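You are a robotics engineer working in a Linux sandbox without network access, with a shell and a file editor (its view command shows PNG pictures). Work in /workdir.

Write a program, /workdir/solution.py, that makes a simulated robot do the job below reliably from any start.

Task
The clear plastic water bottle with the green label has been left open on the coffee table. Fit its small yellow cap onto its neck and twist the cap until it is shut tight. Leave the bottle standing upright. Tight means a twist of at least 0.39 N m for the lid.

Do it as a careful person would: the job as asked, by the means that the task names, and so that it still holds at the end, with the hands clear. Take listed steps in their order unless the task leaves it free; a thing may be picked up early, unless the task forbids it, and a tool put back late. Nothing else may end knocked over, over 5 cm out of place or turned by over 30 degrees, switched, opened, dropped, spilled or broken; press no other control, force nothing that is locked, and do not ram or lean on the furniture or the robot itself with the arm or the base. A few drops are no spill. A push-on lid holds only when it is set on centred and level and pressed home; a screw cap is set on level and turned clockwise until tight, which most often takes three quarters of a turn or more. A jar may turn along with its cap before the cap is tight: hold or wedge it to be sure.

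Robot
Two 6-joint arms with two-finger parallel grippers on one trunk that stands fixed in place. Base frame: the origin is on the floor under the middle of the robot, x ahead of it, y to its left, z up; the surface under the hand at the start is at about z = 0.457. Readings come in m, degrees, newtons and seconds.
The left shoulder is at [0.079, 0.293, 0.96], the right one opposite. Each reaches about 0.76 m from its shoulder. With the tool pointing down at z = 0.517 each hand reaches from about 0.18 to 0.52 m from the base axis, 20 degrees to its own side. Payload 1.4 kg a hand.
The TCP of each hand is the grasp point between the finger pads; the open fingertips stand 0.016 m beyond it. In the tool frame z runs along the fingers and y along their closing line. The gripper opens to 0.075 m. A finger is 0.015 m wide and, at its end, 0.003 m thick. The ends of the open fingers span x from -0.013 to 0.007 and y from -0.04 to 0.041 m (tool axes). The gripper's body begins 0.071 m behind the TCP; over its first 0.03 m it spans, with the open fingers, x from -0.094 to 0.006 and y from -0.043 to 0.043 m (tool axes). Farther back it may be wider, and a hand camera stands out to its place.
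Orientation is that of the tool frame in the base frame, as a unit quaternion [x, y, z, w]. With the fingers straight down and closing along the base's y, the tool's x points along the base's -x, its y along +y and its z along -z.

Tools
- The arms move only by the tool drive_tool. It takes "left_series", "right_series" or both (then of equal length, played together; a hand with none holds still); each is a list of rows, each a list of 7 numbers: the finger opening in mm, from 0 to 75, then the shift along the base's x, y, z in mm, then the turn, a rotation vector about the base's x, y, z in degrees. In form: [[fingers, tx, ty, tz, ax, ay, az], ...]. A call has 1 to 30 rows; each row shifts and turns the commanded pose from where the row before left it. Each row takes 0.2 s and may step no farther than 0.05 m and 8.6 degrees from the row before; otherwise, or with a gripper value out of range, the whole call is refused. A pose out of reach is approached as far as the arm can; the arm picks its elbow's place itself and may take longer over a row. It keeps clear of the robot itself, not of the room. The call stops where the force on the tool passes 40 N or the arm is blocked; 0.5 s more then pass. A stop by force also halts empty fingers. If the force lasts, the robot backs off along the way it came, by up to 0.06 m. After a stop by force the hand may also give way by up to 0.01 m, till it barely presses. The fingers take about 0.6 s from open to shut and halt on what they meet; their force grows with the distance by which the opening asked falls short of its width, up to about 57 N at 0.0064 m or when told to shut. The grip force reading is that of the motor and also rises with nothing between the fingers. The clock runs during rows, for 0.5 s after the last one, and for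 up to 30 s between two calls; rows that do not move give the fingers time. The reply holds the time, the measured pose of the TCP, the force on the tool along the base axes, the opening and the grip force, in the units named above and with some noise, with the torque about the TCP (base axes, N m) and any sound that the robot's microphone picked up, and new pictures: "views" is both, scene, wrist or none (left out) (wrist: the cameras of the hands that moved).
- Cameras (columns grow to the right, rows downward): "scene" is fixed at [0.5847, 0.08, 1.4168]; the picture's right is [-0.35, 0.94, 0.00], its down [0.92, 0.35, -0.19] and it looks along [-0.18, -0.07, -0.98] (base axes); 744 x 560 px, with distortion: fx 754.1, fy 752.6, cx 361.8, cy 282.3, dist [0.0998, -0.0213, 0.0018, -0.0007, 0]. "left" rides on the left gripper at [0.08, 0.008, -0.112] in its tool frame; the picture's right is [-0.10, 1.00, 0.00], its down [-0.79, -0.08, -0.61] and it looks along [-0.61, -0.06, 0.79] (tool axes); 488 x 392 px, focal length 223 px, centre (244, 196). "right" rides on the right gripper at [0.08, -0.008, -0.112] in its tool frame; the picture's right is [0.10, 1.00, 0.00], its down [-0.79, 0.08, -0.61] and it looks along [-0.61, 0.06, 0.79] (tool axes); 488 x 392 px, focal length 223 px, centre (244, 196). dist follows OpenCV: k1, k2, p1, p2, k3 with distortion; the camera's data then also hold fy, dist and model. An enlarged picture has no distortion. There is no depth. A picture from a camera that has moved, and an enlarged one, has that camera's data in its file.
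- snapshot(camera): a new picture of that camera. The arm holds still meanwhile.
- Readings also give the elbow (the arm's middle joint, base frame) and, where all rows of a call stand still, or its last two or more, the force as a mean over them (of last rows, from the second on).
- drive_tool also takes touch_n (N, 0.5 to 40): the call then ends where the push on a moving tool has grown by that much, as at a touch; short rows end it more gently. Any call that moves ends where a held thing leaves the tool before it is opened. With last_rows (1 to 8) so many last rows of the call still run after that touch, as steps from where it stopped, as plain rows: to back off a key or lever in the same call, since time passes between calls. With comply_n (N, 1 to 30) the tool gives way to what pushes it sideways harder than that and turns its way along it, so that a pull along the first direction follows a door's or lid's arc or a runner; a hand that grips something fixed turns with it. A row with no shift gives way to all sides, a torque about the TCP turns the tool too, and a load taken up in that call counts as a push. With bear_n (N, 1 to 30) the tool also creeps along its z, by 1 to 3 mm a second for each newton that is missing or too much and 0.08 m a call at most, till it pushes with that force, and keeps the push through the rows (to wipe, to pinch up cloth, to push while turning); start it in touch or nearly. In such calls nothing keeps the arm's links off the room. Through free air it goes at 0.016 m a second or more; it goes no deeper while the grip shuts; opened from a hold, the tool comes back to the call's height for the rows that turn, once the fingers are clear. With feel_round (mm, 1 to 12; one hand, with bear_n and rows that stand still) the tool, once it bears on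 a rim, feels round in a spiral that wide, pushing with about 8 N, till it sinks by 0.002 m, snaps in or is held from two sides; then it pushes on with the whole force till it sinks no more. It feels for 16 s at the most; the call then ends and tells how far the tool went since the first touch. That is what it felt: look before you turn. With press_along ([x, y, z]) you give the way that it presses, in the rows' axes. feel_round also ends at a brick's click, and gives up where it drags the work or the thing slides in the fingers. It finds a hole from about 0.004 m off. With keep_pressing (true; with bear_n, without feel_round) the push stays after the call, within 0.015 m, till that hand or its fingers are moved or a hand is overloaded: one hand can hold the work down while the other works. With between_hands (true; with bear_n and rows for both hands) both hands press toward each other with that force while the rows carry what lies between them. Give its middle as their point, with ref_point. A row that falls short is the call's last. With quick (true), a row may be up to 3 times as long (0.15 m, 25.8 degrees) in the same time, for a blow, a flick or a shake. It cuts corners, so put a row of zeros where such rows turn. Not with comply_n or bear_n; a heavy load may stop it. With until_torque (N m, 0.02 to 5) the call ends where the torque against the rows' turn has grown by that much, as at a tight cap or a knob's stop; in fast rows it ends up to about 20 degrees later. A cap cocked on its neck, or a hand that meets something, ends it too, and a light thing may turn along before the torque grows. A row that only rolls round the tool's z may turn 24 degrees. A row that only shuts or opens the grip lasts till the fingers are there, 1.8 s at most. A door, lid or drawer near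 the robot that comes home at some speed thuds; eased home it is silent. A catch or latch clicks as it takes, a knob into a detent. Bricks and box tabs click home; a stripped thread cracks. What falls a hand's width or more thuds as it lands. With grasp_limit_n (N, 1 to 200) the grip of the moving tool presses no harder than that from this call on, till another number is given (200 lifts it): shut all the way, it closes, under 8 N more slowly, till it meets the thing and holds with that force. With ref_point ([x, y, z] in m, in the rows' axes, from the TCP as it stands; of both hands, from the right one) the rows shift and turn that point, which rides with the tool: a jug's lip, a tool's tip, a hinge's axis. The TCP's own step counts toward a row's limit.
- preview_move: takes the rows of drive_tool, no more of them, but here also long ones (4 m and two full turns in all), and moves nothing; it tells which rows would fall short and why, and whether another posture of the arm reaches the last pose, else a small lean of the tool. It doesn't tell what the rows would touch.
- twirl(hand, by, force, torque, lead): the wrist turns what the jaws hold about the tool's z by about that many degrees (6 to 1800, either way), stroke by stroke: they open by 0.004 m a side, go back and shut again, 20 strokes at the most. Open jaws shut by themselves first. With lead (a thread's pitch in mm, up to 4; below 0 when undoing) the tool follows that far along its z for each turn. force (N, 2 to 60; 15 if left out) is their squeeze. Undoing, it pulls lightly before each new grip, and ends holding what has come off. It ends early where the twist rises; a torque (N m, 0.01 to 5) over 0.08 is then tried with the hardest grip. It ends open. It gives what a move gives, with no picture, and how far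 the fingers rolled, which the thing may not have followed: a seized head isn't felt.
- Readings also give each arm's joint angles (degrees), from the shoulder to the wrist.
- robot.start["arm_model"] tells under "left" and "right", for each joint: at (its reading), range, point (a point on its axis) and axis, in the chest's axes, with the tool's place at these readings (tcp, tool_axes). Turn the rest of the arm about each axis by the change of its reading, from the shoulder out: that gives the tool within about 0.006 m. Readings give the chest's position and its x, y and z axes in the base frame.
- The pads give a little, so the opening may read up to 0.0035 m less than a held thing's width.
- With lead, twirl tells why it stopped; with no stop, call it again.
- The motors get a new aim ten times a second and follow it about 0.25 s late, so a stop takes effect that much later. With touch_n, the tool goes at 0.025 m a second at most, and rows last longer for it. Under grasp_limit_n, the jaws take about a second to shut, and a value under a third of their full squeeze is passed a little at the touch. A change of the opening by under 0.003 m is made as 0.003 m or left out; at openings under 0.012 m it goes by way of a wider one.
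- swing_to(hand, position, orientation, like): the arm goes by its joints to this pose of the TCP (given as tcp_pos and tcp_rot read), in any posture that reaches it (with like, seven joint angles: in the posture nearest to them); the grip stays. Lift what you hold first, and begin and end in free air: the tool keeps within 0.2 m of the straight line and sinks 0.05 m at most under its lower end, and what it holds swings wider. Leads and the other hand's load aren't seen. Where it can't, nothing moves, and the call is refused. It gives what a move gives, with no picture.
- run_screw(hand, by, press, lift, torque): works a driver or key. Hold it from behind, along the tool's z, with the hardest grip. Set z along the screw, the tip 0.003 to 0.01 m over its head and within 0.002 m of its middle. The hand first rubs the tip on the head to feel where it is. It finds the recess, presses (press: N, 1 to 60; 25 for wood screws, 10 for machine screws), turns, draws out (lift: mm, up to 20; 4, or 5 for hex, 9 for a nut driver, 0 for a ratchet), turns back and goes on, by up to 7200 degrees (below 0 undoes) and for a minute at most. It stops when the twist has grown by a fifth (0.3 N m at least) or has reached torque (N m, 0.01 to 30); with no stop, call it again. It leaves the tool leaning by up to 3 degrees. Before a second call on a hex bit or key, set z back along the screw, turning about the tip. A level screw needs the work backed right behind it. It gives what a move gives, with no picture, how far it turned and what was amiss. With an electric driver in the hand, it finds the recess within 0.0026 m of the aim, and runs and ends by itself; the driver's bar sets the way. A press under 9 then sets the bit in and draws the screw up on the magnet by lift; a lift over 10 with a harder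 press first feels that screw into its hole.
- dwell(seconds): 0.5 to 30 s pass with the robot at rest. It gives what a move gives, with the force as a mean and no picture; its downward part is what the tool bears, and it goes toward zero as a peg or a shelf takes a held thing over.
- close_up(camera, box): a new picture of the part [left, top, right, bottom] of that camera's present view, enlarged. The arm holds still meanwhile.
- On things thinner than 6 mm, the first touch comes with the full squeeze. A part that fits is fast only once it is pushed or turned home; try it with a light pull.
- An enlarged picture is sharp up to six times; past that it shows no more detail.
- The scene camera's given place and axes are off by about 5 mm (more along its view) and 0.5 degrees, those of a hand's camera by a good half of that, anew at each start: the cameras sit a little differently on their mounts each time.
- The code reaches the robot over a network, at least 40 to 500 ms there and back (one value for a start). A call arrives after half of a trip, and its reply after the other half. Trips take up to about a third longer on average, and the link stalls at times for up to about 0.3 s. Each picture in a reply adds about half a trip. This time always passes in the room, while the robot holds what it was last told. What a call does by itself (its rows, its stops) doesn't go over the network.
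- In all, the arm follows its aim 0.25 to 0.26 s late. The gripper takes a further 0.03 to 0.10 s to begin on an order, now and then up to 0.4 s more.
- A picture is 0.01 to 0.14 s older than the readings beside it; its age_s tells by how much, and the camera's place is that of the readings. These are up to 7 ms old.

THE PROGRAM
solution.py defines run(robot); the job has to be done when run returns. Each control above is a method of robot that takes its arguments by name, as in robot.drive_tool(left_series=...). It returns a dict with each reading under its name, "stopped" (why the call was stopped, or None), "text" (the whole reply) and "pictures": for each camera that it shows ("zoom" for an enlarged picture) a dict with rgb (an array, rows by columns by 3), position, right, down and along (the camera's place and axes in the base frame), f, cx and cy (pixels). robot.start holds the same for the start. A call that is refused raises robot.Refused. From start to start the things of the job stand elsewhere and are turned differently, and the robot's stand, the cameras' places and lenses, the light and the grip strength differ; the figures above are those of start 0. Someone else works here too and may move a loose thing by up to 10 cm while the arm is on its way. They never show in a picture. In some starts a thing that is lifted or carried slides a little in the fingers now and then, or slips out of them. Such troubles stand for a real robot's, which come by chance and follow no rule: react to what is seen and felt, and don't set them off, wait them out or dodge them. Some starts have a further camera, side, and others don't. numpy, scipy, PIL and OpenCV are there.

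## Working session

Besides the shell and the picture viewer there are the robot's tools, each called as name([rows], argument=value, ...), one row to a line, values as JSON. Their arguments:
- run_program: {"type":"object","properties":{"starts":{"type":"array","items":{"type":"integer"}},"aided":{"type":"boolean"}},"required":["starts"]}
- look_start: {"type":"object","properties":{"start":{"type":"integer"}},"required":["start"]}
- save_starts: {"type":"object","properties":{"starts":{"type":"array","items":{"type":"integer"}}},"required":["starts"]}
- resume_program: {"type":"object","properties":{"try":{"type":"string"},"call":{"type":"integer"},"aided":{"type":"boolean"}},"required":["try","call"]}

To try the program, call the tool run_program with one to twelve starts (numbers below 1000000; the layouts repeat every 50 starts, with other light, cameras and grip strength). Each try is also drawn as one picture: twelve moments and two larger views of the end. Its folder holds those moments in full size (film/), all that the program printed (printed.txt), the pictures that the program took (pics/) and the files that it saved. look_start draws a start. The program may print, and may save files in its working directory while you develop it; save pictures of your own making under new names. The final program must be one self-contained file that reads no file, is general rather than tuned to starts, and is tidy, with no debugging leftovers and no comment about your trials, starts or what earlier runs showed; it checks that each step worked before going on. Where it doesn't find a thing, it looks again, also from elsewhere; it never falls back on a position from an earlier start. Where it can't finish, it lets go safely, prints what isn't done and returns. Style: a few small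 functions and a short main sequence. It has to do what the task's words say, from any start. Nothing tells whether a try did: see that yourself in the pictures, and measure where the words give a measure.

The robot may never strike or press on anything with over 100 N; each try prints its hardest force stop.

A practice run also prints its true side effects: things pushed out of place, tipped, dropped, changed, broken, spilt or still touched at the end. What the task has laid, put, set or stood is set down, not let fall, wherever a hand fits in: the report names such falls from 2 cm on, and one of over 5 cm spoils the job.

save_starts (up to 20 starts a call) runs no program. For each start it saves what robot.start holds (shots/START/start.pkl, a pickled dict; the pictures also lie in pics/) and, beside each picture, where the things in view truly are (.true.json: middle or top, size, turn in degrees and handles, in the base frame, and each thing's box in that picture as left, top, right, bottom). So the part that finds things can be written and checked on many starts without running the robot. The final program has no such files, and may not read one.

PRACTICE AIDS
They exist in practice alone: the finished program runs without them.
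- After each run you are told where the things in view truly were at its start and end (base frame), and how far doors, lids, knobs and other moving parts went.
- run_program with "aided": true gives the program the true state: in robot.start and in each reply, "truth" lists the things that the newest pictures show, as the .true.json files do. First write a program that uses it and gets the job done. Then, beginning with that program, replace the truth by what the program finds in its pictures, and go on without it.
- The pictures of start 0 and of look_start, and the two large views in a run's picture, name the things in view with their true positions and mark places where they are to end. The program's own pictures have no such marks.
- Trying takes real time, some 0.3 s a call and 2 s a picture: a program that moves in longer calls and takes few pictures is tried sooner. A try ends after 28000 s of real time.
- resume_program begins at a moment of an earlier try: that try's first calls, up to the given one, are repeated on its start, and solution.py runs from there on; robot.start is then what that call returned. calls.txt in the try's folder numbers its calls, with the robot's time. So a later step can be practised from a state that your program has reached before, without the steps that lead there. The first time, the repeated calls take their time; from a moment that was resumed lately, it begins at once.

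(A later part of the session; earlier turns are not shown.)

```bash
cd /workdir && ls && wc -l main.py && diff main_v12.py main.py
```

```text
align.py
bk.py
core.py
creep.py
dev.py
devlib.py
e.py
ed1.py
ed2.py
ed3.py
ed4.py
ed5.py
ed6.py
edlib.py
exp.py
exp1.py
exp2.py
exp_phys.py
fitm.py
fitq.py
grab.py
gs.pkl
gs.py
gt.py
gu.py
gu0.pkl
gu1.pkl
gv.py
gw.py
hj.py
hk.py
hp.py
hq.pkl
hq.py
hr.py
hs.pkl
hs.py
ht.py
hu.py
hv.py
jj.py
jl.py
kin.py
lag.py
lagm.pkl
lagm.py
lagn.py
lago.py
lagp.py
lagq.py
lay.py
log.pkl
m.png
m0.png
m1.png
m2.png
main.py
main_v1.py
main_v10.py
main_v11.py
main_v12.py
main_v2.py
main_v3.py
main_v4.py
main_v5.py
main_v6.py
main_v7.py
main_v8.py
main_v9.py
mc.py
md.pkl
me.py
mg.pkl
mg.py
mh.py
mi.pkl
mi.py
mj.pkl
mj.py
mk.py
ml.py
mlib.py
mm.py
mn.py
mo.py
mont.py
mp.py
mq.py
mr.pkl
ms
ms.py
ms0.txt
ms1.txt
mv.py
mw.py
mx.py
notes.txt
nt.sh
off.py
ov.py
ow.py
ox.py
pics
pl.py
probe.py
qs.py
rc.py
rd.py
replay.txt
runs
scenes.pkl
sh.pkl
sh.py
shots
si.py
si0.pkl
si1.pkl
sm.py
solution.py
start0
survey.py
t1.py
t10.py
t2.py
t3.py
t4.py
t5.py
t6.py
t7.py
t8.py
t9.py
tl.py
tw.sh
v1.py
v10.py
v11.py
v2.py
v3.py
v4.py
v5.py
v6.py
v7.py
v8.py
v9.py
vis.py
wd.py
951 main.py
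28a29
> LOW_SHOULDER = 108  # degrees from which on the shoulder may meet its stop, as its reading can be off
469c470
<         """Go about that near to a pose, or to the nearest in reach."""
---
>         """Go about that near to a pose, or to the nearest in reach; a shoulder that stays behind has met its stop."""
471c472
<             goal, goal_rot = self.approach(place, rot, step)
---
>             sag, (goal, goal_rot) = self.sag, self.approach(place, rot, step)
473c474,476
<             if miss < slack * within and askew < slack * (0.01 + 5 * within):
---
>             if self.joints[1] > LOW_SHOULDER and self.joint_turns(*self.aim)[1] > 1.7:
>                 self.high[1], self.sag = self.joints[1] + 1, sag
>             elif miss < slack * within and askew < slack * (0.01 + 5 * within):
516c519
<     fingertips = [(cap + side * 0.027 * aside, 0.012) for side in (1, -1)]
---
>     fingers = [(cap + side * 0.038 * aside, 0.012) for side in (1, -1)]
519c522
<     return min(apart(middle, neck) - width for middle, width in (*fingertips, *body, forearm)) - 0.032
---
>     return min(apart(middle, neck) - width for middle, width in (*fingers, *body, forearm)) - 0.032
536c539
<         if room > -5:
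---
>         if room > -13:
```

```bash
cd /workdir && sed -n 1,480p main.py
```

```text
"""Fit the yellow cap on the water bottle and twist it tight.

One hand picks the cap and sets it on the neck, the right hand then holds the bottle, and the left hand twists.
A bottle that stands too near or too far for that is slid to a better spot, and back again once it is shut.
Places are those of the scene camera's frame; each arm learns its own offsets to it from its pictures.
"""
import re
from collections import namedtuple

import cv2
import numpy as np
from scipy.optimize import least_squares
from scipy.spatial.transform import Rotation

TABLE = 0.457
CRUISE = TABLE + 0.29
UP = np.array([0.0, 0.0, 1.0])
PINCH = np.array([0.002, 0.0, 0.012])
FINGER = np.array([[7, 54, -36], [7, 44.4, -13], [7, 39.6, 12], [-8, 37.5, 13], [-34.6, 37.5, -26]]) / 1000
ZONE = np.array([[x, y, TABLE + z] for x in (0.2, 0.72) for y in (-0.26, 0.32) for z in (0, 0.2)])
LOOKOUTS = [np.array([x, y, TABLE]) for x, y in ((0.52, -0.06), (0.46, 0.12), (0.34, 0.0))]
WORKPLACE = np.array([0.44, 0.08, TABLE])
SWERVES = 0, 0, 20, -20, 0, 40, -40, 0  # degrees by which each attempt varies the hands' headings
SEATED, ON_RIM = 0.0133, 0.0195  # heights of the cap's centre over the collar's
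LEAN = 8  # degrees by which the cap's near edge hangs low as it is set on
TWIST = 0.47  # N m, with a margin over what counts as tight
BORNE = 2.7  # N of the bottle's weight that the hand takes while sliding it
LEAST_BEND = 28  # degrees at the elbow; a straighter arm is unsteady
LOW_SHOULDER = 108  # degrees from which on the shoulder may meet its stop, as its reading can be off
STIFFNESS = np.array([80, 80, 80, 10, 10, 10])  # N m for each radian by which a joint gives
FRICTION = np.array([0.2, 0.6, 0.25, 0.25, 0.3, 0.25])  # degrees by which each joint trails its command

# Outlines are strokes of (radius, first angle, last angle, first level, last level, points) in mm and degrees.
Shape = namedtuple("Shape", "name height fillet wall front strokes")
SIDES = (14.6, -85, -85, -4, 3, 6), (14.6, 85, 85, 3, -4, 6)
TOP, SKIRT = (14.5, -100, -260, 5, 5, 20), (14.6, 80, -80, -5.2, -5.2, 24)
CAP = Shape("cap", TABLE + 0.0065, 0.0015, 0.004, 0.008, (*SIDES, TOP, SKIRT))
CAP_FROM_ASIDE = CAP._replace(
    fillet=0.0007, strokes=((15.3, -85, -85, -4, 3, 6), (15.3, 85, 85, 3, -4, 6), (15.5, 80, -80, -6, -6, 24)))
CAPPED = Shape("bottle", TABLE + 0.212, 0.0015, 0.002, 0.008, (*SIDES, TOP, (14.5, 70, -70, -12.5, -12.5, 16)))
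CAPPED_FROM_NEAR = CAPPED._replace(strokes=((14.6, -85, -85, -5, 3, 10), (14.6, 85, 85, 3, -5, 10), TOP))
CAPPED_FROM_BELOW = CAPPED._replace(strokes=(*SIDES, (14.5, -80, 80, 5, 5, 14)))
COLLAR_FROM_ASIDE = Shape("bottle", TABLE + 0.2, 0.0005, 0.0014, 0.0145, (
    (15.5, 88, -88, -1.5, -1.5, 24), (15.5, -85, -85, -1, 1.5, 4),
    (14.5, -60, 60, 1.5, 1.5, 14), (15.5, 85, 85, 1.5, -1, 4)))
COLLAR = COLLAR_FROM_ASIDE._replace(
    strokes=(*COLLAR_FROM_ASIDE.strokes, (15.5, -92, -115, 1.5, 1.5, 5), (15.5, 115, 92, 1.5, 1.5, 5)))


class Trouble(Exception):
    """A step did not work out."""


def unit(vectors):
    return vectors / (np.linalg.norm(vectors, axis=-1, keepdims=True) + 1e-12)


def turn(vector):
    return cv2.Rodrigues(np.asarray(vector, float))[0]


def turn_between(start, end):
    return Rotation.from_matrix(end @ start.T).as_rotvec()


def ahead(heading):
    return np.array([np.cos(np.radians(heading)), np.sin(np.radians(heading)), 0])


def at_height(place, height):
    return np.array([place[0], place[1], height])


def apart(first, second):
    return np.linalg.norm((first - second)[..., :2], axis=-1)


def attitude(heading, tilt):
    """Tool axes with the fingers tilted from straight down toward a heading (degrees)."""
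    return turn(np.radians(heading) * UP) @ turn([0, -np.radians(tilt), 0]) @ np.diag([-1.0, 1, -1])


def axes_of(pic):
    return np.array([pic["right"], pic["down"], pic["along"]]).T


def posed(pic, position, axes):
    return dict(pic, position=position, right=axes[:, 0], down=axes[:, 1], along=axes[:, 2])


def shifted(pic, error):
    return posed(pic, pic["position"] + error[:3], turn(error[3:]) @ axes_of(pic))


def project(pic, points):
    local = (points - pic["position"]) @ axes_of(pic)
    flat = local[..., :2] / np.maximum(local[..., 2:], 1e-3)
    if "dist" in pic:
        r2 = np.minimum(np.square(flat).sum(-1, keepdims=True), 4)
        flat = flat * (1 + pic["dist"][0] * r2 + pic["dist"][1] * r2 ** 2)
    return flat * [pic["f"], pic.get("fy", pic["f"])] + [pic["cx"] - 0.5, pic["cy"] - 0.5]


def sample(pic, image, points):
    pixels = project(pic, points).astype(np.float32)
    return cv2.remap(image.astype(np.float32), pixels[..., 0], pixels[..., 1], cv2.INTER_LINEAR)


def blur(image, sigma):
    return cv2.GaussianBlur(image.astype(np.float32), (0, 0), sigma)


def plane(middle, spread, step):
    x, y = np.mgrid[-spread:spread:step, -spread:spread:step]
    return middle + np.dstack([x, y, 0 * x])


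def bare_wood(pic, grid):
    """Brightness of a picture on a grid of the table's plane, and where that is bare wood not seen too flatly."""
    colours, rays = sample(pic, pic["rgb"], grid), grid - pic["position"]
    red, green, blue = np.moveaxis(blur(colours, 1), -1, 0) + 1
    mask = (abs(red / green - 1.5) < 0.35) & (abs(green / blue - 1.38) < 0.33) & (red > 25)
    mask = cv2.erode(cv2.morphologyEx(mask.astype(np.float32), cv2.MORPH_OPEN, np.ones((15, 15))), np.ones((7, 7)))
    return np.log(colours.sum(-1) + 10), mask * (np.linalg.norm(rays, axis=-1) < -3 * rays[..., 2])


def grain(shade, mask, scale):
    fine, coarse = (blur(shade * mask, sigma) / (blur(mask, sigma) + 1e-3) for sigma in (scale, 4 * scale))
    return fine - coarse


def best_shift(fixed, moving, reach=30):
    """The shift in grid steps that lays the grain of one view of the wood best over that of another."""
    a, b = (np.sign(grain(shade, mask, 4)) * mask for shade, mask in (fixed, moving))
    fit = cv2.matchTemplate(np.pad(a, reach), b, cv2.TM_CCORR)
    return np.array(np.unravel_index(fit.argmax(), fit.shape)) - reach


def match_grain(scene, pic, step=0.002):
    """Error of a hand camera's pose and its covariance, by laying its view of the wood over the scene's."""
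    grid, prior = plane(at_height(ZONE.mean(0), TABLE), 0.34, step), np.diag(np.repeat([0.02, 0.1], 3) ** -2)
    fixed, wood = bare_wood(scene, grid)
    error = np.r_[step * best_shift((fixed, wood), bare_wood(pic, grid)), np.zeros(4)]
    for scale in [8] * 4 + [5] * 4 + [3] * 3 + [2] * 3 + [1.3] * 4:
        moving, mask = bare_wood(shifted(pic, error), grid)
        used = cv2.erode(wood * mask, np.ones((5, 5))) > 0
        if used.sum() < 1500:
            return None
        a, b = (g / g[used].std() for g in (grain(shade, wood * mask, scale) for shade in (fixed, moving)))
        slope, misfit = np.dstack(np.gradient((a + b) / 2, step))[used], (b - a)[used]
        rays = grid[used] - pic["position"] - error[:3]
        slope = np.c_[slope, -(slope * rays[:, :2]).sum(1) / rays[:, 2]]
        jac = -np.c_[slope, np.cross(rays, slope)]
        weight = 1 / (5 * np.median(abs(misfit)) ** 2 + misfit ** 2) / (5 * scale ** 2)
        spread = np.linalg.inv(jac.T * weight @ jac + prior)
        error -= spread @ (jac.T * weight @ misfit + prior @ error)
    sure = np.sign(a * b)[used].mean() > 0.33 and np.trace(spread[:3, :3]) < 0.003 ** 2
    return (error, spread) if sure else None


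def edge_normals(lines, eye):
    return unit(np.cross(np.gradient(lines, axis=-2), lines - eye))


def any_edges(colours, _normals=None):
    return np.linalg.norm(np.gradient(colours, axis=1), axis=-1)


def fit_edges(pic, image, edges, outline, start, reaches, freedom):
    """Place and turn (six numbers) that lay an outline on the picture's edges, and the share of it that fits."""
    pose, prior = np.array(start), np.diag(np.array(freedom) ** -2.0)
    for reach in reaches:
        points, normals = outline(pose)
        steps = np.linspace(-reach, reach, 25)
        fall = edges(sample(pic, image, points[:, None] + steps[:, None] * normals[:, None]), normals)
        peak = (fall - 0.6 * fall.max(1, keepdims=True)).clip(0) + 1e-9
        offset, trust = peak @ steps / peak.sum(1), np.minimum(fall.max(1) / (np.median(fall.max(1)) + 1e-9), 1)
        jac, step = np.c_[normals, np.cross(points - pose[:3], normals)], np.zeros(6)
        for _ in range(5):
            weight = trust / ((reach / 4) ** 2 + (offset - jac @ step) ** 2)
            step = np.linalg.solve(jac.T * weight @ jac + prior, jac.T @ (weight * offset) + prior @ (start - pose))
        pose += step
    return pose, np.mean(trust * (abs(offset - jac @ step) < reach / 3))


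def match_fingers(pic, place, rot):
    """How far the wide open fingers appear from where they belong, in the tool's axes."""
    lines = [np.linspace(*FINGER[k:k + 2], 11)[1:-1][::-side] * [1, side, 1] for side in (1, -1) for k in (0, 1, 3)]
    lines, image = place + (np.array(lines) - PINCH) @ rot.T, blur(np.log(pic["rgb"] + 20.0), 0.7)
    points, normals = lines.reshape(-1, 3), edge_normals(lines, pic["position"]).reshape(-1, 3)
    shifts = np.mgrid[-9:10, -9:10, -9:10:3].reshape(3, -1).T / 1000 @ axes_of(pic).T
    inner, outer = (sample(pic, image, points + shifts[:, None] + reach * normals) for reach in (-0.001, 0.001))
    best = shifts[np.linalg.norm(inner - outer, axis=-1).clip(0, 0.4).mean(1).argmax()]
    pose, share = fit_edges(pic, image, any_edges, lambda pose: (points + pose[:3], normals), np.r_[best, 0, 0, 0],
                            (0.002, 0.0015, 0.0015), [0.005] * 3 + [1e-6] * 3)
    return pose[:3] @ rot if share > 0.55 else None


def outline_of(shape, centres, eye, axis=UP):
    """Points on the outline of a round shape as the eye sees it, and their outward normals."""
    centres = centres[..., None, :]
    near = unit(eye - centres - ((eye - centres) @ axis)[..., None] * axis)
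    lines = []
    for radius, first, last, low, high, count in shape.strokes:
        angles, levels = np.radians(np.linspace([first], [last], count)), np.linspace([low], [high], count)
        spokes = np.cos(angles) * near + np.sin(angles) * np.cross(axis, near)
        lines.append(centres + (radius * spokes + levels * axis) / 1000)
    normals = np.concatenate([edge_normals(line, eye) for line in lines], -2)
    return np.concatenate(lines, -2) + shape.fillet * normals, normals


def yellow(colours):
    red, green, blue = np.moveaxis(colours, -1, 0)
    return green - blue - 0.3 * abs(red - 1.2 * green)


def yellow_edges(colours, normals):
    """How sharply the yellow ends along each row. Glare bleaches flanks and top, so there brightness counts too."""
    ending, dimming = (-np.gradient([yellow(colours), colours[..., 1]], axis=2)).clip(0)
    return ending + (normals[:, 2:] > -0.5) * (0.3 * dimming + 0.2 * any_edges(colours))


def likeness(pic, shape, centres):
    """For each centre, how far the shape there is yellow inside and not outside, nor in a ring's hole (0 to 1)."""
    colours, scores = blur(pic["rgb"], 0.8), np.zeros(len(centres))
    image = yellow(colours)
    purity = image / (colours[..., 1] + 30)
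    front = centres + shape.front * unit(at_height(pic["position"], centres[0, 2]) - centres)
    hopeful = np.flatnonzero(sample(pic, purity, front.reshape(-1, 1, 3)) > 0.15)
    if len(hopeful):
        points, normals = outline_of(shape, centres[hopeful], pic["position"])
        inside, outside, hole = (sample(pic, image, points + out * normals) for out in (-shape.wall, 0.002, -0.0055))
        contrast = inside - (np.maximum(outside, hole) if shape is COLLAR else outside)
        edged = (2 * contrast / (abs(inside).mean(1, keepdims=True) + 15)).clip(-0.5, 1).mean(1)
        scores[hopeful] = edged * (sample(pic, purity, points - shape.wall * normals).mean(1) / 0.27).clip(0, 1)
    return scores


def candidates(pic, shape, middle, spread):
    """The few likeliest centres of a shape at its usual height."""
    centres = plane(at_height(middle, shape.height), spread, 0.0015).reshape(-1, 3)
    scores = np.concatenate([likeness(pic, shape, part) for part in np.array_split(centres, len(centres) // 30000 + 1)])
    for _ in range(3):
        best = centres[scores.argmax()]
        if scores.max() > 0.2:
            yield best
        scores[apart(centres, best) < 0.03] = 0


def measure(pic, shape, guess, leaning=False):
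    """Centre and lean of a shape that a close-up shows near the guess, or None.

    A wide search may catch the edge of something behind the shape, so a narrow one is tried too.
    """
    def outline(pose):
        return outline_of(shape, pose[:3], pic["position"], turn(pose[3:]) @ UP)

    centres = guess + np.mgrid[-10:11, -10:11].reshape(2, -1).T / 1000 @ axes_of(pic).T[:2]
    scores, pixel = likeness(pic, shape, centres), np.linalg.norm(guess - pic["position"]) / pic["f"]
    merit = scores - 10 * np.linalg.norm(centres - guess, axis=1)
    start, colours = np.r_[centres[merit > merit.max() - 0.03].mean(0), 0, 0, 0], blur(pic["rgb"], 0.8)
    freedom = [0.02] * 3 + [0.2 if leaning else 1e-6] * 3
    fits = [fit_edges(pic, colours, yellow_edges, outline, start, np.maximum(reaches, 3 * pixel), freedom)
            for reaches in ([0.003, 0.003, 0.002, 0.0015, 0.001, 0.001], [0.0012, 0.0012, 0.001, 0.001, 0.001])]
    pose, share = max(fits, key=lambda fit: fit[1])
    return pose if share > 0.5 and scores.max() > 0.4 else None


class Camera:
    """The scene camera."""

    def __init__(self, robot, name):
        self.robot, self.name, self.first = robot, name, robot.start["pictures"][name]

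    def taken(self, pic):
        return pic

    def view(self):
        return self.first

    def look(self):
        return self.taken(self.robot.snapshot(camera=self.name)["pictures"][self.name])

    def close_up(self, *places):
        """An enlarged picture of these places and a little around them."""
        view = self.view()
        margin = 0.024 * (view["right"] + view["down"])
        corners = np.array([place + side * margin for place in places for side in (1, -1)])
        pixels, size = project(view, corners), np.array(view["rgb"].shape[1::-1])
        half = size / 2 * np.clip((np.ptp(pixels, axis=0) / size).max(), 1 / 6, 0.98)
        middle = np.clip((pixels.min(0) + pixels.max(0)) / 2, half, size - half)
        box = [int(v) for v in (*(middle - half), *(middle + half))]
        return self.taken(self.robot.close_up(camera=self.name, box=box)["pictures"]["zoom"])

    def spot(self, pic, shape, middle=ZONE.mean(0), spread=0.32):
        """Where a shape is that shows in the picture, if a close-up bears out its outline and its height."""
        for guess in candidates(pic, shape, middle, spread):
            pose, eye = measure(self.close_up(guess), shape, guess), pic["position"]
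            if pose is not None and abs(pose[2] - shape.height) < 0.02 + 0.022 * abs(eye[2] - shape.height):
                near = np.linalg.norm(guess - eye) < 0.2
                return pose[:3] if near else eye + (pose[:3] - eye) * (shape.height - eye[2]) / (pose[2] - eye[2])
        return None


class Hand(Camera):
    """An arm with its gripper and camera. Its place is that of the pinch point, corrected by the learnt offsets."""

    def __init__(self, robot, name):
        super().__init__(robot, name)
        model = {key: np.array(value, float) for key, value in robot.start["arm_model"][name].items()}
        chest, self.live = np.array(robot.start["chest position"]), np.linalg.norm(model["axis"], axis=1) > 0.5
        self.zero, self.axes = model["at"][self.live], model["axis"][self.live]
        self.low, self.high = (model["range"][self.live] + [0.3, -0.3]).T
        self.low[2] = LEAST_BEND
        self.pivots, self.home = model["point"][self.live] + chest, (model["tcp"] + chest, model["tool_axes"].T)
        self.offsets, self.doubt = np.zeros(12), np.diag(np.repeat([0.02, 0.04, 0.01, 0.0035], 3) ** 2)
        self.read(robot.start)
        self.aim, self.sag, self.opening, self.other = self.reading, np.zeros(6), 75, None
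        self.load = np.zeros(3)
        place, rot = self.reading
        self.mount = rot.T @ (self.first["position"] - place), rot.T @ axes_of(self.first)

    def read(self, reply):
        self.reply = {key[len(self.name) + 1:]: value for key, value in reply.items() if key.startswith(self.name)}
        self.joints = np.array(self.reply["joint angles"])[self.live]
        self.reading = np.array(self.reply["tcp_pos"]), Rotation.from_quat(self.reply["tcp_rot"]).as_matrix()

    def forward(self, joints):
        """Place, axes and Jacobian of the TCP at these joint readings."""
        rot, shift, pivots, axes = np.eye(3), np.zeros(3), [], []
        for axis, pivot, angle in zip(self.axes, self.pivots, np.radians(joints - self.zero)):
            pivots.append(rot @ pivot + shift)
            axes.append(rot @ axis)
            rot = rot @ turn(axis * angle)
            shift = pivots[-1] - rot @ pivot
        place = rot @ self.home[0] + shift
        return place, rot @ self.home[1], np.vstack([np.cross(axes, place - pivots).T, np.transpose(axes)])

    def solve(self, place, rot):
        """Joint readings that come nearest to a pose of the TCP; its height counts most."""
        weight = np.array([1, 1, 3, 0.2, 0.2, 0.2])

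        def miss(joints):
            now, now_rot, _ = self.forward(joints)
            return weight * np.r_[now - place, turn_between(rot, now_rot)]

        def slope(joints):
            return np.radians(weight[:, None] * self.forward(joints)[2])

        return least_squares(miss, self.joints.clip(self.low, self.high), slope, (self.low, self.high), max_nfev=40).x

    def joint_turns(self, place, rot):
        """How far each joint has to turn to take the TCP from its reading to a pose."""
        now, now_rot, _ = self.forward(self.joints)
        return self.solve(now + place - self.reading[0], rot @ self.reading[1].T @ now_rot) - self.joints

    def reading_at(self, joints):
        """The pose of the TCP that would be read at these joint angles."""
        now, then = self.forward(self.joints), self.forward(joints)
        return self.reading[0] + then[0] - now[0], then[1] @ now[1].T @ self.reading[1]

    def gap(self, place, rot):
        """How far from a place the joints' ranges leave the hand."""
        target = self.as_read(place, rot)
        return np.linalg.norm(self.forward(self.solve(*target))[0] - target[0])

    def bearing(self, place):
        return np.degrees(np.arctan2(*(place - self.pivots[0])[1::-1]))

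    def effect(self, joints, camera=None):
        """How the offsets (joints, arm's foot, camera mount) shift and turn the TCP or the camera."""
        place, rot, jac = self.forward(joints)
        if camera is not None:
            jac[:3] += np.cross(jac[3:].T, camera - place).T
        return np.hstack([jac, np.eye(6, 3), np.eye(6, 3) @ rot * (camera is not None)])

    def pose(self):
        error = self.effect(self.joints) @ self.offsets
        rot = turn(error[3:]) @ self.reading[1]
        return self.reading[0] + error[:3] + rot @ PINCH, rot

    def as_read(self, place, rot):
        error = self.effect(self.solve(place - rot @ PINCH, rot)) @ self.offsets
        return place - rot @ PINCH - error[:3], turn(-error[3:]) @ rot

    def taken(self, pic):
        rot = Rotation.from_matrix(axes_of(pic) @ self.mount[1].T).as_matrix()
        self.reading = pic["position"] - rot @ self.mount[0], rot
        return self.view(pic)

    def view(self, pic=None):
        """A picture's data with the camera where it truly is now."""
        place, rot = self.reading
        pic = posed(pic or self.first, place + rot @ self.mount[0], rot @ self.mount[1])
        return shifted(pic, self.effect(self.joints, pic["position"]) @ self.offsets)

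    def learn(self, effect, surprise, noise):
        gain = self.doubt @ effect.T @ np.linalg.inv(effect @ self.doubt @ effect.T + noise)
        self.offsets, self.doubt = self.offsets + gain @ surprise, self.doubt - gain @ effect @ self.doubt

    def calibrate(self, table, pic):
        """Learn the offsets from a picture just taken; gives it back with its pose put right."""
        shift = match_fingers(self.view(pic), *self.pose()) if self.opening == 75 else None
        if shift is not None:
            self.learn(np.eye(12)[9:], -shift, 0.001 ** 2 * np.eye(3))
        found = match_grain(table, self.view(pic))
        if found:
            noise = 4 * found[1] + np.diag(np.repeat([0.0015, 0.004], 3) ** 2)
            self.learn(self.effect(self.joints, pic["position"]), found[0], noise)
        return self.view(pic)

    def series(self, aims):
        """The rows that take the commanded pose through these poses of the TCP."""
        return {self.name + "_series": [
            [float(v) for v in (self.opening, *1000 * (new[0] - old[0]), *np.degrees(turn_between(old[1], new[1])))]
            for old, new in zip([self.aim] + aims, aims)]}

    def shortfall(self, poses):
        """Roughly the mm by which the arm would miss these poses, each taken a little nearer and a little farther."""
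        aims = [self.as_read(place + spare * ahead(self.bearing(place)), rot)
                for place, rot in poses for spare in (-0.012, 0.012)]
        preview = self.robot.preview_move(**self.series(aims))["text"]
        short = re.search(r"short: row ([^(]+).*?short by ([\d.]+) m and ([\d.]+)", preview)
        return 4 + 1000 * float(short[2]) + float(short[3]) + 24 * short[1].count(",") if short else 0

    def drive(self, aims, **options):
        """Send the commanded pose through these poses of the TCP, one row each; tells whether all were in reach."""
        for part in (aims[first:first + 30] for first in range(0, len(aims), 30)):
            before, reply = self.joints, self.robot.drive_tool(**self.series(part), **options)
            self.read(reply)
            if reply["stopped"]:
                self.other.read(reply)
                self.aim, self.other.aim = self.reading, self.other.reading
                raise Trouble(reply["stopped"])
            if "out of reach" in reply["text"]:
                self.aim = self.reading
                return False
            self.aim = part[-1]
            self.learn_sag(self.joints - before)
        return True

    def learn_sag(self, turned):
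        """A joint that has turned lags by its sag and its friction; one that sticks lags by anything near its sag."""
        lag = self.joint_turns(*self.aim)
        trailing = 0.4 * self.sag + 0.6 * (lag - np.sign(turned) * FRICTION)
        self.sag = np.where(abs(turned) > 0.25, trailing, self.sag.clip(lag - FRICTION, lag + FRICTION)).clip(-2, 2)

    def glide(self, place, rot, step=0.035):
        """Take the commanded pose straight to a pose of the TCP, slowing down toward the end."""
        start, start_rot = self.aim
        swing, turns = turn_between(start_rot, rot), abs(self.joint_turns(place, rot)).max()
        rows = max(np.linalg.norm(place - start) / step, np.degrees(np.linalg.norm(swing)) / 8, turns / (250 * step))
        shares = np.sin(np.linspace(0, np.pi / 2, int(1.6 * rows) + 2)[1:])
        return self.drive([(start + (place - start) * share, turn(swing * share) @ start_rot) for share in shares])

    def move(self, place, rot, step=0.035):
        return self.glide(*self.as_read(place, rot), step)

    def approach(self, place, rot, step, weight=0):
        """Go toward a pose, leading the joints by their sag, friction and load; gives the reading to be expected."""
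        need = self.joint_turns(*self.as_read(place, rot))
        droop = np.degrees(weight * self.forward(self.joints + need)[2][2] / STIFFNESS)
        lead = self.sag + droop + FRICTION * (need / 0.15).clip(-1, 1)
        command = self.solve(*self.forward(self.joints + need + lead)[:2])
        expected = self.reading_at(command - lead)
        self.glide(*self.reading_at(command), step)
        return expected

    def settle(self, place, rot, within, step=0.035):
        """Go about that near to a pose, or to the nearest in reach; a shoulder that stays behind has met its stop."""
        for slack in np.linspace(1, 2.2, 7):
            sag, (goal, goal_rot) = self.sag, self.approach(place, rot, step)
            miss, askew = np.linalg.norm([goal - self.reading[0], turn_between(self.reading[1], goal_rot)], axis=1)
            if self.joints[1] > LOW_SHOULDER and self.joint_turns(*self.aim)[1] > 1.7:
                self.high[1], self.sag = self.joints[1] + 1, sag
            elif miss < slack * within and askew < slack * (0.01 + 5 * within):
                return

    def nudge(self, shift, step=0.035):
        self.glide(self.aim[0] + shift, self.aim[1], step)
```

```bash
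cd /workdir && sed -n 480,951p main.py
```

```text
        self.glide(self.aim[0] + shift, self.aim[1], step)

    def rise(self):
        lacking = CRUISE - self.pose()[0][2]
        if lacking > 0.02:
            self.nudge(lacking * UP)

    def park(self):
        side = np.sign(self.pivots[0][1])
        place = np.array([0.33, 0.33 * side, CRUISE + 0.1])
        if apart(self.pose()[0], place) > 0.04:
            self.rise()
            self.move(place, attitude(-40 * side, 5), step=0.045)
            if np.linalg.norm(self.aim[0] - self.reading[0]) > 0.014:
                self.aim = self.reading

    def clear_way(self):
        """Lift the hand high above the things on the table, and take the other one out of its way."""
        self.rise()
        self.other.park()

    def grip(self, opening, force=200):
        self.opening = opening
        self.drive([self.aim] * 2, grasp_limit_n=force)
        return self.reply["width"]

    def tilt(self):
        return np.degrees(np.arccos(-self.pose()[1][2, 2]))

    def heading(self):
        return np.degrees(np.arctan2(*self.pose()[1][1::-1, 2]))

    def has_cap(self):
        return self.opening == 0 and 0.026 < self.reply["width"] < 0.037


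def room_for(hand, cap, heading, neck):
    """The gap between the bottle and a hand that comes down on the cap."""
    way, aside = ahead(heading), ahead(heading + 90)
    fingers = [(cap + side * 0.038 * aside, 0.012) for side in (1, -1)]
    body = [(cap - back * way, width) for back, width in ((0.04, 0.05), (0.08, 0.06), (0.15, 0.06))]
    forearm = body[-1][0] - 0.08 * ahead(hand.bearing(body[-1][0])), 0.05
    return min(apart(middle, neck) - width for middle, width in (*fingers, *body, forearm)) - 0.032


def choose(hand, options):
    """The cheapest of (cost, poses, plan) and its cost, where falling short of the poses costs more."""
    best = np.inf, None
    for cost, poses, plan in sorted(options, key=lambda option: option[0]):
        if cost < best[0]:
            best = min(best, (cost + hand.shortfall(poses), plan))
    return best


def ways_to_pick(hand, cap, neck, swerve):
    """Headings for taking the cap, dearer close to the bottle; the tilt is flatter where that reaches farther."""
    beyond = cap + 0.005 * ahead(hand.bearing(cap))
    for heading in hand.bearing(cap) + np.arange(-75, 76, 15):
        room = 1000 * min(room_for(hand, cap, heading, neck), 0.025)
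        if room > -13:
            tilt = 48 if hand.gap(beyond, attitude(heading, 45)) > 0.002 else 45
            poses = [(place, attitude(heading, tilt)) for place in (at_height(cap, CRUISE), cap)]
            yield 25 - room + abs(heading - hand.bearing(cap) - swerve) / 20, poses, (heading, tilt)


def ways_to_neck(hand, neck, swerve):
    """Headings for working on the bottle's neck; those along the arm cost least."""
    for heading in hand.bearing(neck) + np.arange(-75, 76, 15):
        poses = (at_height(neck, CRUISE), attitude(heading, 45)), (neck, attitude(heading, 45 + LEAN))
        yield abs(heading - hand.bearing(neck) - swerve) / 10, poses, heading


def ways_to_hold(hand, cap, swerve):
    """Headings, tilts and heights for a hold on the bottle's waist, low enough to leave the cap to the other hand."""
    for rank, (tilt, height) in enumerate([(78, TABLE + 0.108), (72, TABLE + 0.098), (82, TABLE + 0.128)]):
        for heading in hand.bearing(cap) + np.arange(0, 76, 15):
            back, rot = cap - 0.1 * ahead(heading), attitude(heading, tilt)
            poses = [(back + 0.04 * UP, attitude(heading, 50)), *((at_height(at, height), rot) for at in (back, cap))]
            yield 3 * rank + abs(heading - hand.bearing(cap) - 40 - swerve) / 15, poses, (heading, tilt, height)


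def ways_to_twist(hand, cap):
    """Tilts, first headings and sweeps of a stroke, each with room to spare outward and toward the other hand."""
    outward, across = cap + 0.015 * ahead(hand.bearing(cap)), cap - 0.02 * hand.other.pose()[1][:, 2]
    strokes = (10, 80, 160), (20, 70, 140), (10, 45, 125), (20, 40, 110), (0, 100, 130)
    for rank, (tilt, lead, sweep) in enumerate(strokes):
        first = hand.bearing(cap) + lead
        rots = [attitude(heading, tilt) for heading in np.linspace(first, first - sweep, 5)]
        poses = [(cap + 0.08 * UP, rots[0]), *((outward, rot) for rot in rots), *((across, rot) for rot in rots[::-1])]
        yield rank / 2, poses, (tilt, first, sweep)


def free_spot(table, bottle):
    """A spot for the bottle on bare table, near the workplace and on the way there."""
    grid = plane(WORKPLACE, 0.2, 0.002)
    free = (bare_wood(table, grid)[1] > 0) | (apart(grid, bottle) < 0.06)
    room = 0.002 * cv2.distanceTransform(free.astype(np.uint8), cv2.DIST_L2, 3)
    cost = apart(grid, WORKPLACE) ** 2 / 0.04 + apart(grid, bottle) + 10 * (0.06 - room).clip(0)
    return grid.reshape(-1, 3)[cost.argmin()]


def sight(hand, *things):
    """Centres and leans of (shape, guess) pairs, from one close-up."""
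    for _ in range(3):
        pic = hand.close_up(*(guess for _, guess in things))
        poses = [measure(pic, shape, at, shape is CAP_FROM_ASIDE and at[2] > TABLE + 0.1) for shape, at in things]
        lost = [shape.name for pose, (shape, _) in zip(poses, things) if pose is None]
        if not lost:
            return poses
    raise Trouble(f"the {lost[0]} is out of sight")


def take_cap(hand, shape, cap, rot, force):
    """Bring the open fingers down round the cap by sight and shut them."""
    hand.opening = 55
    hand.settle(cap + 0.026 * UP, rot, 0.004, step=0.02)
    cap = sight(hand, (shape, cap))[0][:3]
    hand.settle(cap + (0.003 if cap[2] < TABLE + 0.1 else 0.001) * UP, rot, 0.0022, step=0.008)
    hand.grip(0, force)
    if not hand.has_cap():
        raise Trouble("the cap is not between the fingers")
    hand.load = (cap - hand.pose()[0]) @ rot * [1, 0, 1]
    return cap


def draw_cap_nearer(hand, rot):
    """Slide a cap that only the very fingertips have reached toward the arm, and take it afresh."""
    hand.settle(hand.pose()[0] - 0.035 * ahead(hand.heading()), rot, 0.004, step=0.008)
    cap = at_height(hand.pose()[0] + rot @ hand.load, CAP.height)
    hand.grip(55)
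    return take_cap(hand, CAP_FROM_ASIDE, cap, rot, 20)


def sight_load(hand, neck):
    """Centre and lean of the held cap, and the collar's centre; keeps track of the cap's place in the fingers.

    The fingers' shade can make the cap seem smaller and so farther off, hence its distance is kept within the pads.
    """
    place, rot = hand.pose()
    cap, collar = sight(hand, (CAP_FROM_ASIDE, place + rot @ hand.load), (COLLAR_FROM_ASIDE, neck))
    ray = unit(cap[:3] - hand.view()["position"])
    beyond = (cap[:3] - place) @ ray
    cap[:3] += ray * (np.clip(beyond, -0.005, 0.005) - beyond)
    hand.load = (hand.load + (cap[:3] - place) @ rot) / 2
    return cap, collar


def hover_cap(hand, neck, heading, rot, offset):
    """Steer the cap by sight to just over the mouth, at a small offset from it and with its near edge low.

    It only ever comes down, which keeps the joints' friction the same. Gives the collar's place.
    """
    def come_down():
        for height in 0.06, 0.038:
            hand.move(neck + height * UP - rot @ hand.load, rot)

    sightings = [neck]
    come_down()
    for _ in range(14):
        cap, collar = sight_load(hand, neck)
        sightings.append(collar[:3])
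        neck, askew = np.median(sightings[-5:], axis=0), cap[3:] - np.radians(LEAN) * ahead(heading - 90)
        miss = neck + offset + (ON_RIM + 0.0045) * UP - cap[:3]
        if miss[2] < -0.008 and np.linalg.norm(askew) > 0.08:
            rot = turn(-askew) @ rot
            come_down()
        elif miss[2] > -0.002 and abs(miss @ ahead(heading)) < 0.0018 and abs(miss @ ahead(heading + 90)) < 0.001:
            break
        else:
            hand.nudge(at_height(0.6 * miss, np.clip(miss[2], -0.005, 0)))
    if np.linalg.norm(miss) > 0.006:
        raise Trouble("the cap does not get over the bottle's mouth")
    return neck


def height_over(hand, cap, collar):
    """How high the cap stands over the collar, taking the two to be equally far from the camera."""
    eye = hand.view()["position"]
    return cap[2] - eye[2] - (collar[2] - eye[2]) * apart(cap[:3], eye) / apart(collar[:3], eye)


def hook_cap(hand, neck, heading):
    """Let the cap down on the rim and slide it ahead till its edge hooks the neck and it sinks.

    Gives whether it did, and how far to the side it strayed. A pressing arm slides outward, so it presses aslant.
    """
    start, aside, strays = hand.pose()[0], ahead(heading + 90), []
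    press = -UP - aside * (ahead(hand.bearing(neck)) @ aside)
    hand.nudge(0.002 * press - 0.004 * UP, step=0.003)
    for _ in range(10):
        cap, collar = sight_load(hand, neck)
        sunk = height_over(hand, cap, collar) < ON_RIM - 0.003 and apart(cap[:3], collar[:3]) < 0.006
        strays.append(aside * ((cap - collar)[:3] @ aside))
        if sunk or (hand.pose()[0] - start) @ ahead(heading) > 0.008:
            break
        sink = 0.0003 if hand.reading[0][2] - hand.aim[0][2] > 0.008 else 0.002
        hand.nudge(0.0012 * ahead(heading) - 0.7 * strays[-1] + sink * press)
    return sunk, np.median(strays, axis=0)


def twist_of(hand):
    """The torque about the upright that the wrist's roll joint bears."""
    fingers = hand.pose()[1][:, 2]
    return np.dot(hand.reply["moment"], fingers) / fingers[2]


def wring(hand, sweep, idle):
    """One clockwise stroke, in steps that shorten under strain; tells whether the twist rose to tight.

    `idle` collects the readings taken while the cap runs free, which are the joint's own friction.
    """
    (pivot, rot), angle, twists = hand.pose(), 4, [0.0]
    while angle < sweep and sum(twist > 0.3 for twist in twists) < 10:
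        if not (hand.move(pivot, turn(-np.radians(angle) * UP) @ rot) and hand.has_cap()):
            break
        twists.append(twist_of(hand) - np.median(idle))
        if np.mean(twists[-2:]) > TWIST:
            return True
        if twists[-1] < 0.12:
            idle.append(twist_of(hand))
        angle += 12 if twists[-1] < 0.12 else 4
    return False


def clasp_bottle(hand):
    if not 0.05 < hand.grip(0, 36) < 0.068:
        raise Trouble("the bottle is not between the fingers")


def slide_bottle(hand, spot, heading):
    """Slide the held bottle to a spot with much of its weight taken off the table; tells how far it went."""
    (start, rot), sag = hand.pose(), hand.sag

    def bear(place, axes, weight):
        hand.approach(at_height(place, start[2]), axes, 0.01, weight)
        hand.sag = sag

    bear(start, rot, BORNE)
    bear(spot, turn(np.radians(heading - hand.heading()) * UP) @ rot, BORNE)
    bear(*hand.pose(), 0)
    return at_height(hand.pose()[0] - start, 0)


class Job:
    """The steps of the task."""

    def __init__(self, robot):
        self.scene, self.left, self.right = Camera(robot, "scene"), Hand(robot, "left"), Hand(robot, "right")
        self.left.other, self.right.other = self.right, self.left
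        self.table, self.carrier, self.origin, self.stand, self.tilt = self.scene.first, None, None, None, 45
        self.offered, self.seated, self.tight, self.swerve = False, False, False, 0

    def prepare(self):
        for hand in self.left, self.right:
            hand.calibrate(self.table, hand.first)
            hand.park()
        self.table = self.scene.close_up(*ZONE)
        self.left.calibrate(self.table, self.left.look())

    def views(self, targets):
        """Cameras and their pictures: first the scene's, then each hand's from over one target after another."""
        yield self.scene, self.scene.close_up(*ZONE)
        for target in [places[0] for places in targets if places] + LOOKOUTS:
            for hand in self.right, self.left:
                heading, reach = hand.bearing(target), np.clip(apart(target, hand.pivots[0]) - 0.1, 0.27, 0.48)
                hand.clear_way()
                hand.move(at_height(hand.pivots[0], CRUISE + 0.04) + reach * ahead(heading), attitude(heading, 10))
                yield hand, hand.calibrate(self.table, hand.look())

    def survey(self):
        """Places of the capped bottle's top, or of the open one's collar and the loose cap; two views must agree."""
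        shapes = [CAPPED] * self.offered + [COLLAR] + [CAP] * (not self.carrier)
        seen, sure = {shape: [] for shape in shapes}, {}
        for camera, pic in self.views(seen.values()):
            for shape in shapes:
                place = None if shape in sure else camera.spot(pic, shape)
                if place is not None:
                    if any(apart(place, earlier) < 0.03 for earlier in seen[shape]):
                        sure[shape] = place
                    seen[shape].append(place)
                if CAPPED in sure or (COLLAR in sure and (self.carrier or CAP in sure)):
                    return sure
        raise Trouble(f"the {'cap' if COLLAR in sure else 'bottle'} is not to be seen")

    def confirm(self, hand, shape, place):
        """Look at a thing from near by: its exact place, provided that it is still there."""
        seen = hand.spot(hand.calibrate(self.table, hand.look()), shape, place, 0.05)
        if seen is None or apart(seen, place) > 0.025:
            raise Trouble(f"the {shape.name} is no longer where it was")
        return seen

    def look_over(self, hand, shape, place):
        """Take a hand high over the bottle's neck; gives its heading, and the neck's place as it sees it."""
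        hand.clear_way()
        heading = choose(hand, ways_to_neck(hand, place, self.swerve))[1]
        hand.move(at_height(place, CRUISE), attitude(heading, 45))
        return heading, self.confirm(hand, shape, place)

    def plan_pick(self, cap, neck):
        """The hand, heading and tilt for taking the cap; the left hand is asked only where the right has it hard."""
        plans = {}
        for hand in self.right, self.left:
            if all(cost > 20 for cost, _ in plans.values()):
                hand.clear_way()
                plans[hand] = choose(hand, ways_to_pick(hand, cap, neck, self.swerve))
        hand = min(plans, key=lambda hand: plans[hand][0])
        if plans[hand][0] > 45:
            raise Trouble("no hand reaches the cap")
        hand.clear_way()
        return hand, *plans[hand][1]

    def pick_cap(self, cap, neck):
        hand, heading, tilt = self.plan_pick(cap, neck)
        rot, back = attitude(heading, tilt), cap - 0.02 * ahead(heading)
        hand.move(at_height(back, CRUISE), rot)
        hand.opening = 55
        hand.move(back + 0.07 * UP, rot)
        cap = take_cap(hand, CAP_FROM_ASIDE, self.confirm(hand, CAP, cap), rot, 20)
        if (cap - hand.pose()[0]) @ ahead(heading) > 0.004:
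            cap = draw_cap_nearer(hand, rot)
        self.carrier, self.tilt, self.origin = hand, hand.tilt(), (cap, rot)
        hand.nudge(0.03 * UP - 0.015 * ahead(heading), step=0.015)

    def set_cap_on(self, hand, neck):
        heading, neck = self.look_over(hand, COLLAR, neck)
        rot, self.offered, self.seated = attitude(heading, self.tilt + LEAN), True, False
        lead = np.zeros(3)
        for short in 0.003, 0.0045, 0.002, 0.003, 0.006:
            neck = hover_cap(hand, neck, heading, rot, lead - short * ahead(heading))
            sunk, stray = hook_cap(hand, neck, heading)
            if sunk:
                hand.grip(55)
                self.carrier = None
                hand.nudge(0.03 * UP, step=0.015)
                return neck + SEATED * UP
            lead = (lead - stray).clip(-0.002, 0.002)
            hand.nudge(0.03 * UP)
        raise Trouble("the cap does not go over the neck")

    def visit(self, hand, cap):
        """Bring a hand just over the cap on the bottle, unless it is there; gives the cap's place as it sees it."""
        if np.linalg.norm(hand.pose()[0] - cap) > 0.05:
            heading, cap = self.look_over(hand, CAPPED_FROM_NEAR, cap)
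            hand.move(cap + 0.03 * UP, attitude(heading, 45))
        return cap

    def check_seat(self, hand, cap):
        """See that the cap sits squarely on the neck; if it does not, take it off again."""
        cap = self.visit(hand, cap)
        cap, collar = sight(hand, (CAP_FROM_ASIDE, cap), (COLLAR_FROM_ASIDE, cap - SEATED * UP))
        if height_over(hand, cap, collar) > SEATED + 0.0025 or np.linalg.norm(cap[3:]) > 0.09:
            take_cap(hand, CAP_FROM_ASIDE, cap[:3], hand.pose()[1], 20)
            self.carrier, self.tilt = hand, hand.tilt()
            raise Trouble("the cap sat askew")
        self.seated = True
        return cap[:3]

    def hold_bottle(self, cap):
        hand, cap = self.right, self.visit(self.right, cap)
        heading, tilt, height = choose(hand, ways_to_hold(hand, cap, self.swerve))[1]
        way, aside, rot = ahead(heading), ahead(heading + 90), attitude(heading, tilt)
        hand.opening = 75
        hand.move(cap - 0.1 * way + 0.04 * UP, attitude(heading, 50))
        hand.settle(at_height(cap - 0.1 * way, height), rot, 0.004)
        waist = at_height(cap + aside * ((self.confirm(hand, CAPPED_FROM_BELOW, cap) - cap) @ aside), height)
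        for depth in -0.05, -0.02, 0.008:
            hand.settle(waist + depth * way, rot, 0.002, step=0.015)
        clasp_bottle(hand)

    def make_room(self, cap):
        """The cap's place and a plan for the strokes; a bottle that is too near or too far for that is moved first."""
        cost, plan = choose(self.left, ways_to_twist(self.left, cap))
        if cost > 4:
            hand, spot = self.right, free_spot(self.table, cap)
            self.stand = self.stand or (hand.pose()[0], hand.heading())
            cap = cap + slide_bottle(hand, spot, hand.bearing(spot) + 40)
            hand.grip(75)
            clasp_bottle(hand)
            cost, plan = choose(self.left, ways_to_twist(self.left, cap))
        if cost > 24:
            raise Trouble("the left hand has no room to twist")
        return cap, plan

    def tighten(self, cap, tilt, heading, sweep):
        """Twist stroke by stroke until the cap is tight, and is so again in a fresh grip."""
        hand, rot, idle, tight = self.left, attitude(heading, tilt), [0.12], 0
        hand.move(cap + 0.08 * UP, rot)
        cap = self.confirm(hand, CAPPED_FROM_NEAR, cap)
        for _ in range(4 + 300 // sweep):
            cap = take_cap(hand, CAPPED_FROM_NEAR, cap, rot, 48)
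            tight = tight + 1 if wring(hand, sweep, idle) else 0
            hand.grip(55)
            hand.nudge(0.03 * UP)
            if tight == 2:
                self.tight = True
                return
        raise Trouble("the cap does not come tight")

    def put_bottle_back(self, cap):
        """Slide the shut bottle back to just short of where it stood; gives the cap's place."""
        place, heading = self.stand
        self.left.park()
        cap = cap + slide_bottle(self.right, place + 0.01 * unit(at_height(cap - place, 0)), heading)
        self.stand = None
        return cap

    def close_bottle(self):
        places = self.survey()
        if CAPPED not in places and not self.carrier:
            self.pick_cap(places[CAP], places[COLLAR])
        hand = self.carrier or self.right
        top = places[CAPPED] if CAPPED in places else self.set_cap_on(hand, places[COLLAR])
        if not self.seated:
            top = self.check_seat(hand, top)
        self.hold_bottle(top)
        if not self.tight:
            top, plan = self.make_room(top)
            self.tighten(top, *plan)
        if self.stand:
            top = self.put_bottle_back(top)
        self.withdraw()
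        self.look_over(self.right, CAPPED_FROM_NEAR, top)

    def withdraw(self):
        """Let go of all but a cap that is being carried, and move both hands clear."""
        if self.carrier and not self.carrier.has_cap():
            self.carrier = None
        for hand in self.left, self.right:
            place, rot = hand.pose()
            if hand is not self.carrier and hand.opening == 0:
                hand.grip(75 if rot[2, 2] > -0.4 else 55)
            if rot[2, 2] > -0.4:
                hand.move(place - 0.1 * unit(at_height(rot[:, 2], 0)), rot, step=0.015)
            hand.rise()
            hand.opening = 0 if hand is self.carrier else 75
            hand.park()

    def put_cap_back(self):
        hand, (cap, rot) = self.carrier, self.origin
        hand.clear_way()
        hand.move(at_height(cap, CRUISE), rot)
        hand.settle(cap + 0.02 * UP, rot, 0.003)
        hand.settle(cap + 0.004 * UP, rot, 0.0015)
        self.carrier = None
        self.withdraw()


def run(robot):
    job = Job(robot)

    def works(step):
        try:
            step()
            return True
        except (Trouble, robot.Refused) as trouble:
            print(f"{step.__name__}: {trouble}")
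            return False

    works(job.prepare)
    for swerve in SWERVES:
        job.swerve = swerve
        done = works(job.close_bottle)
        if not works(job.withdraw):
            works(job.withdraw)
        if done:
            return
    if job.carrier:
        works(job.put_cap_back)
    if not job.tight:
        print("Not done: the cap is not on tight.")
    if job.tight or job.stand:
        print("Not done: the bottle is not seen back in its place.")
```

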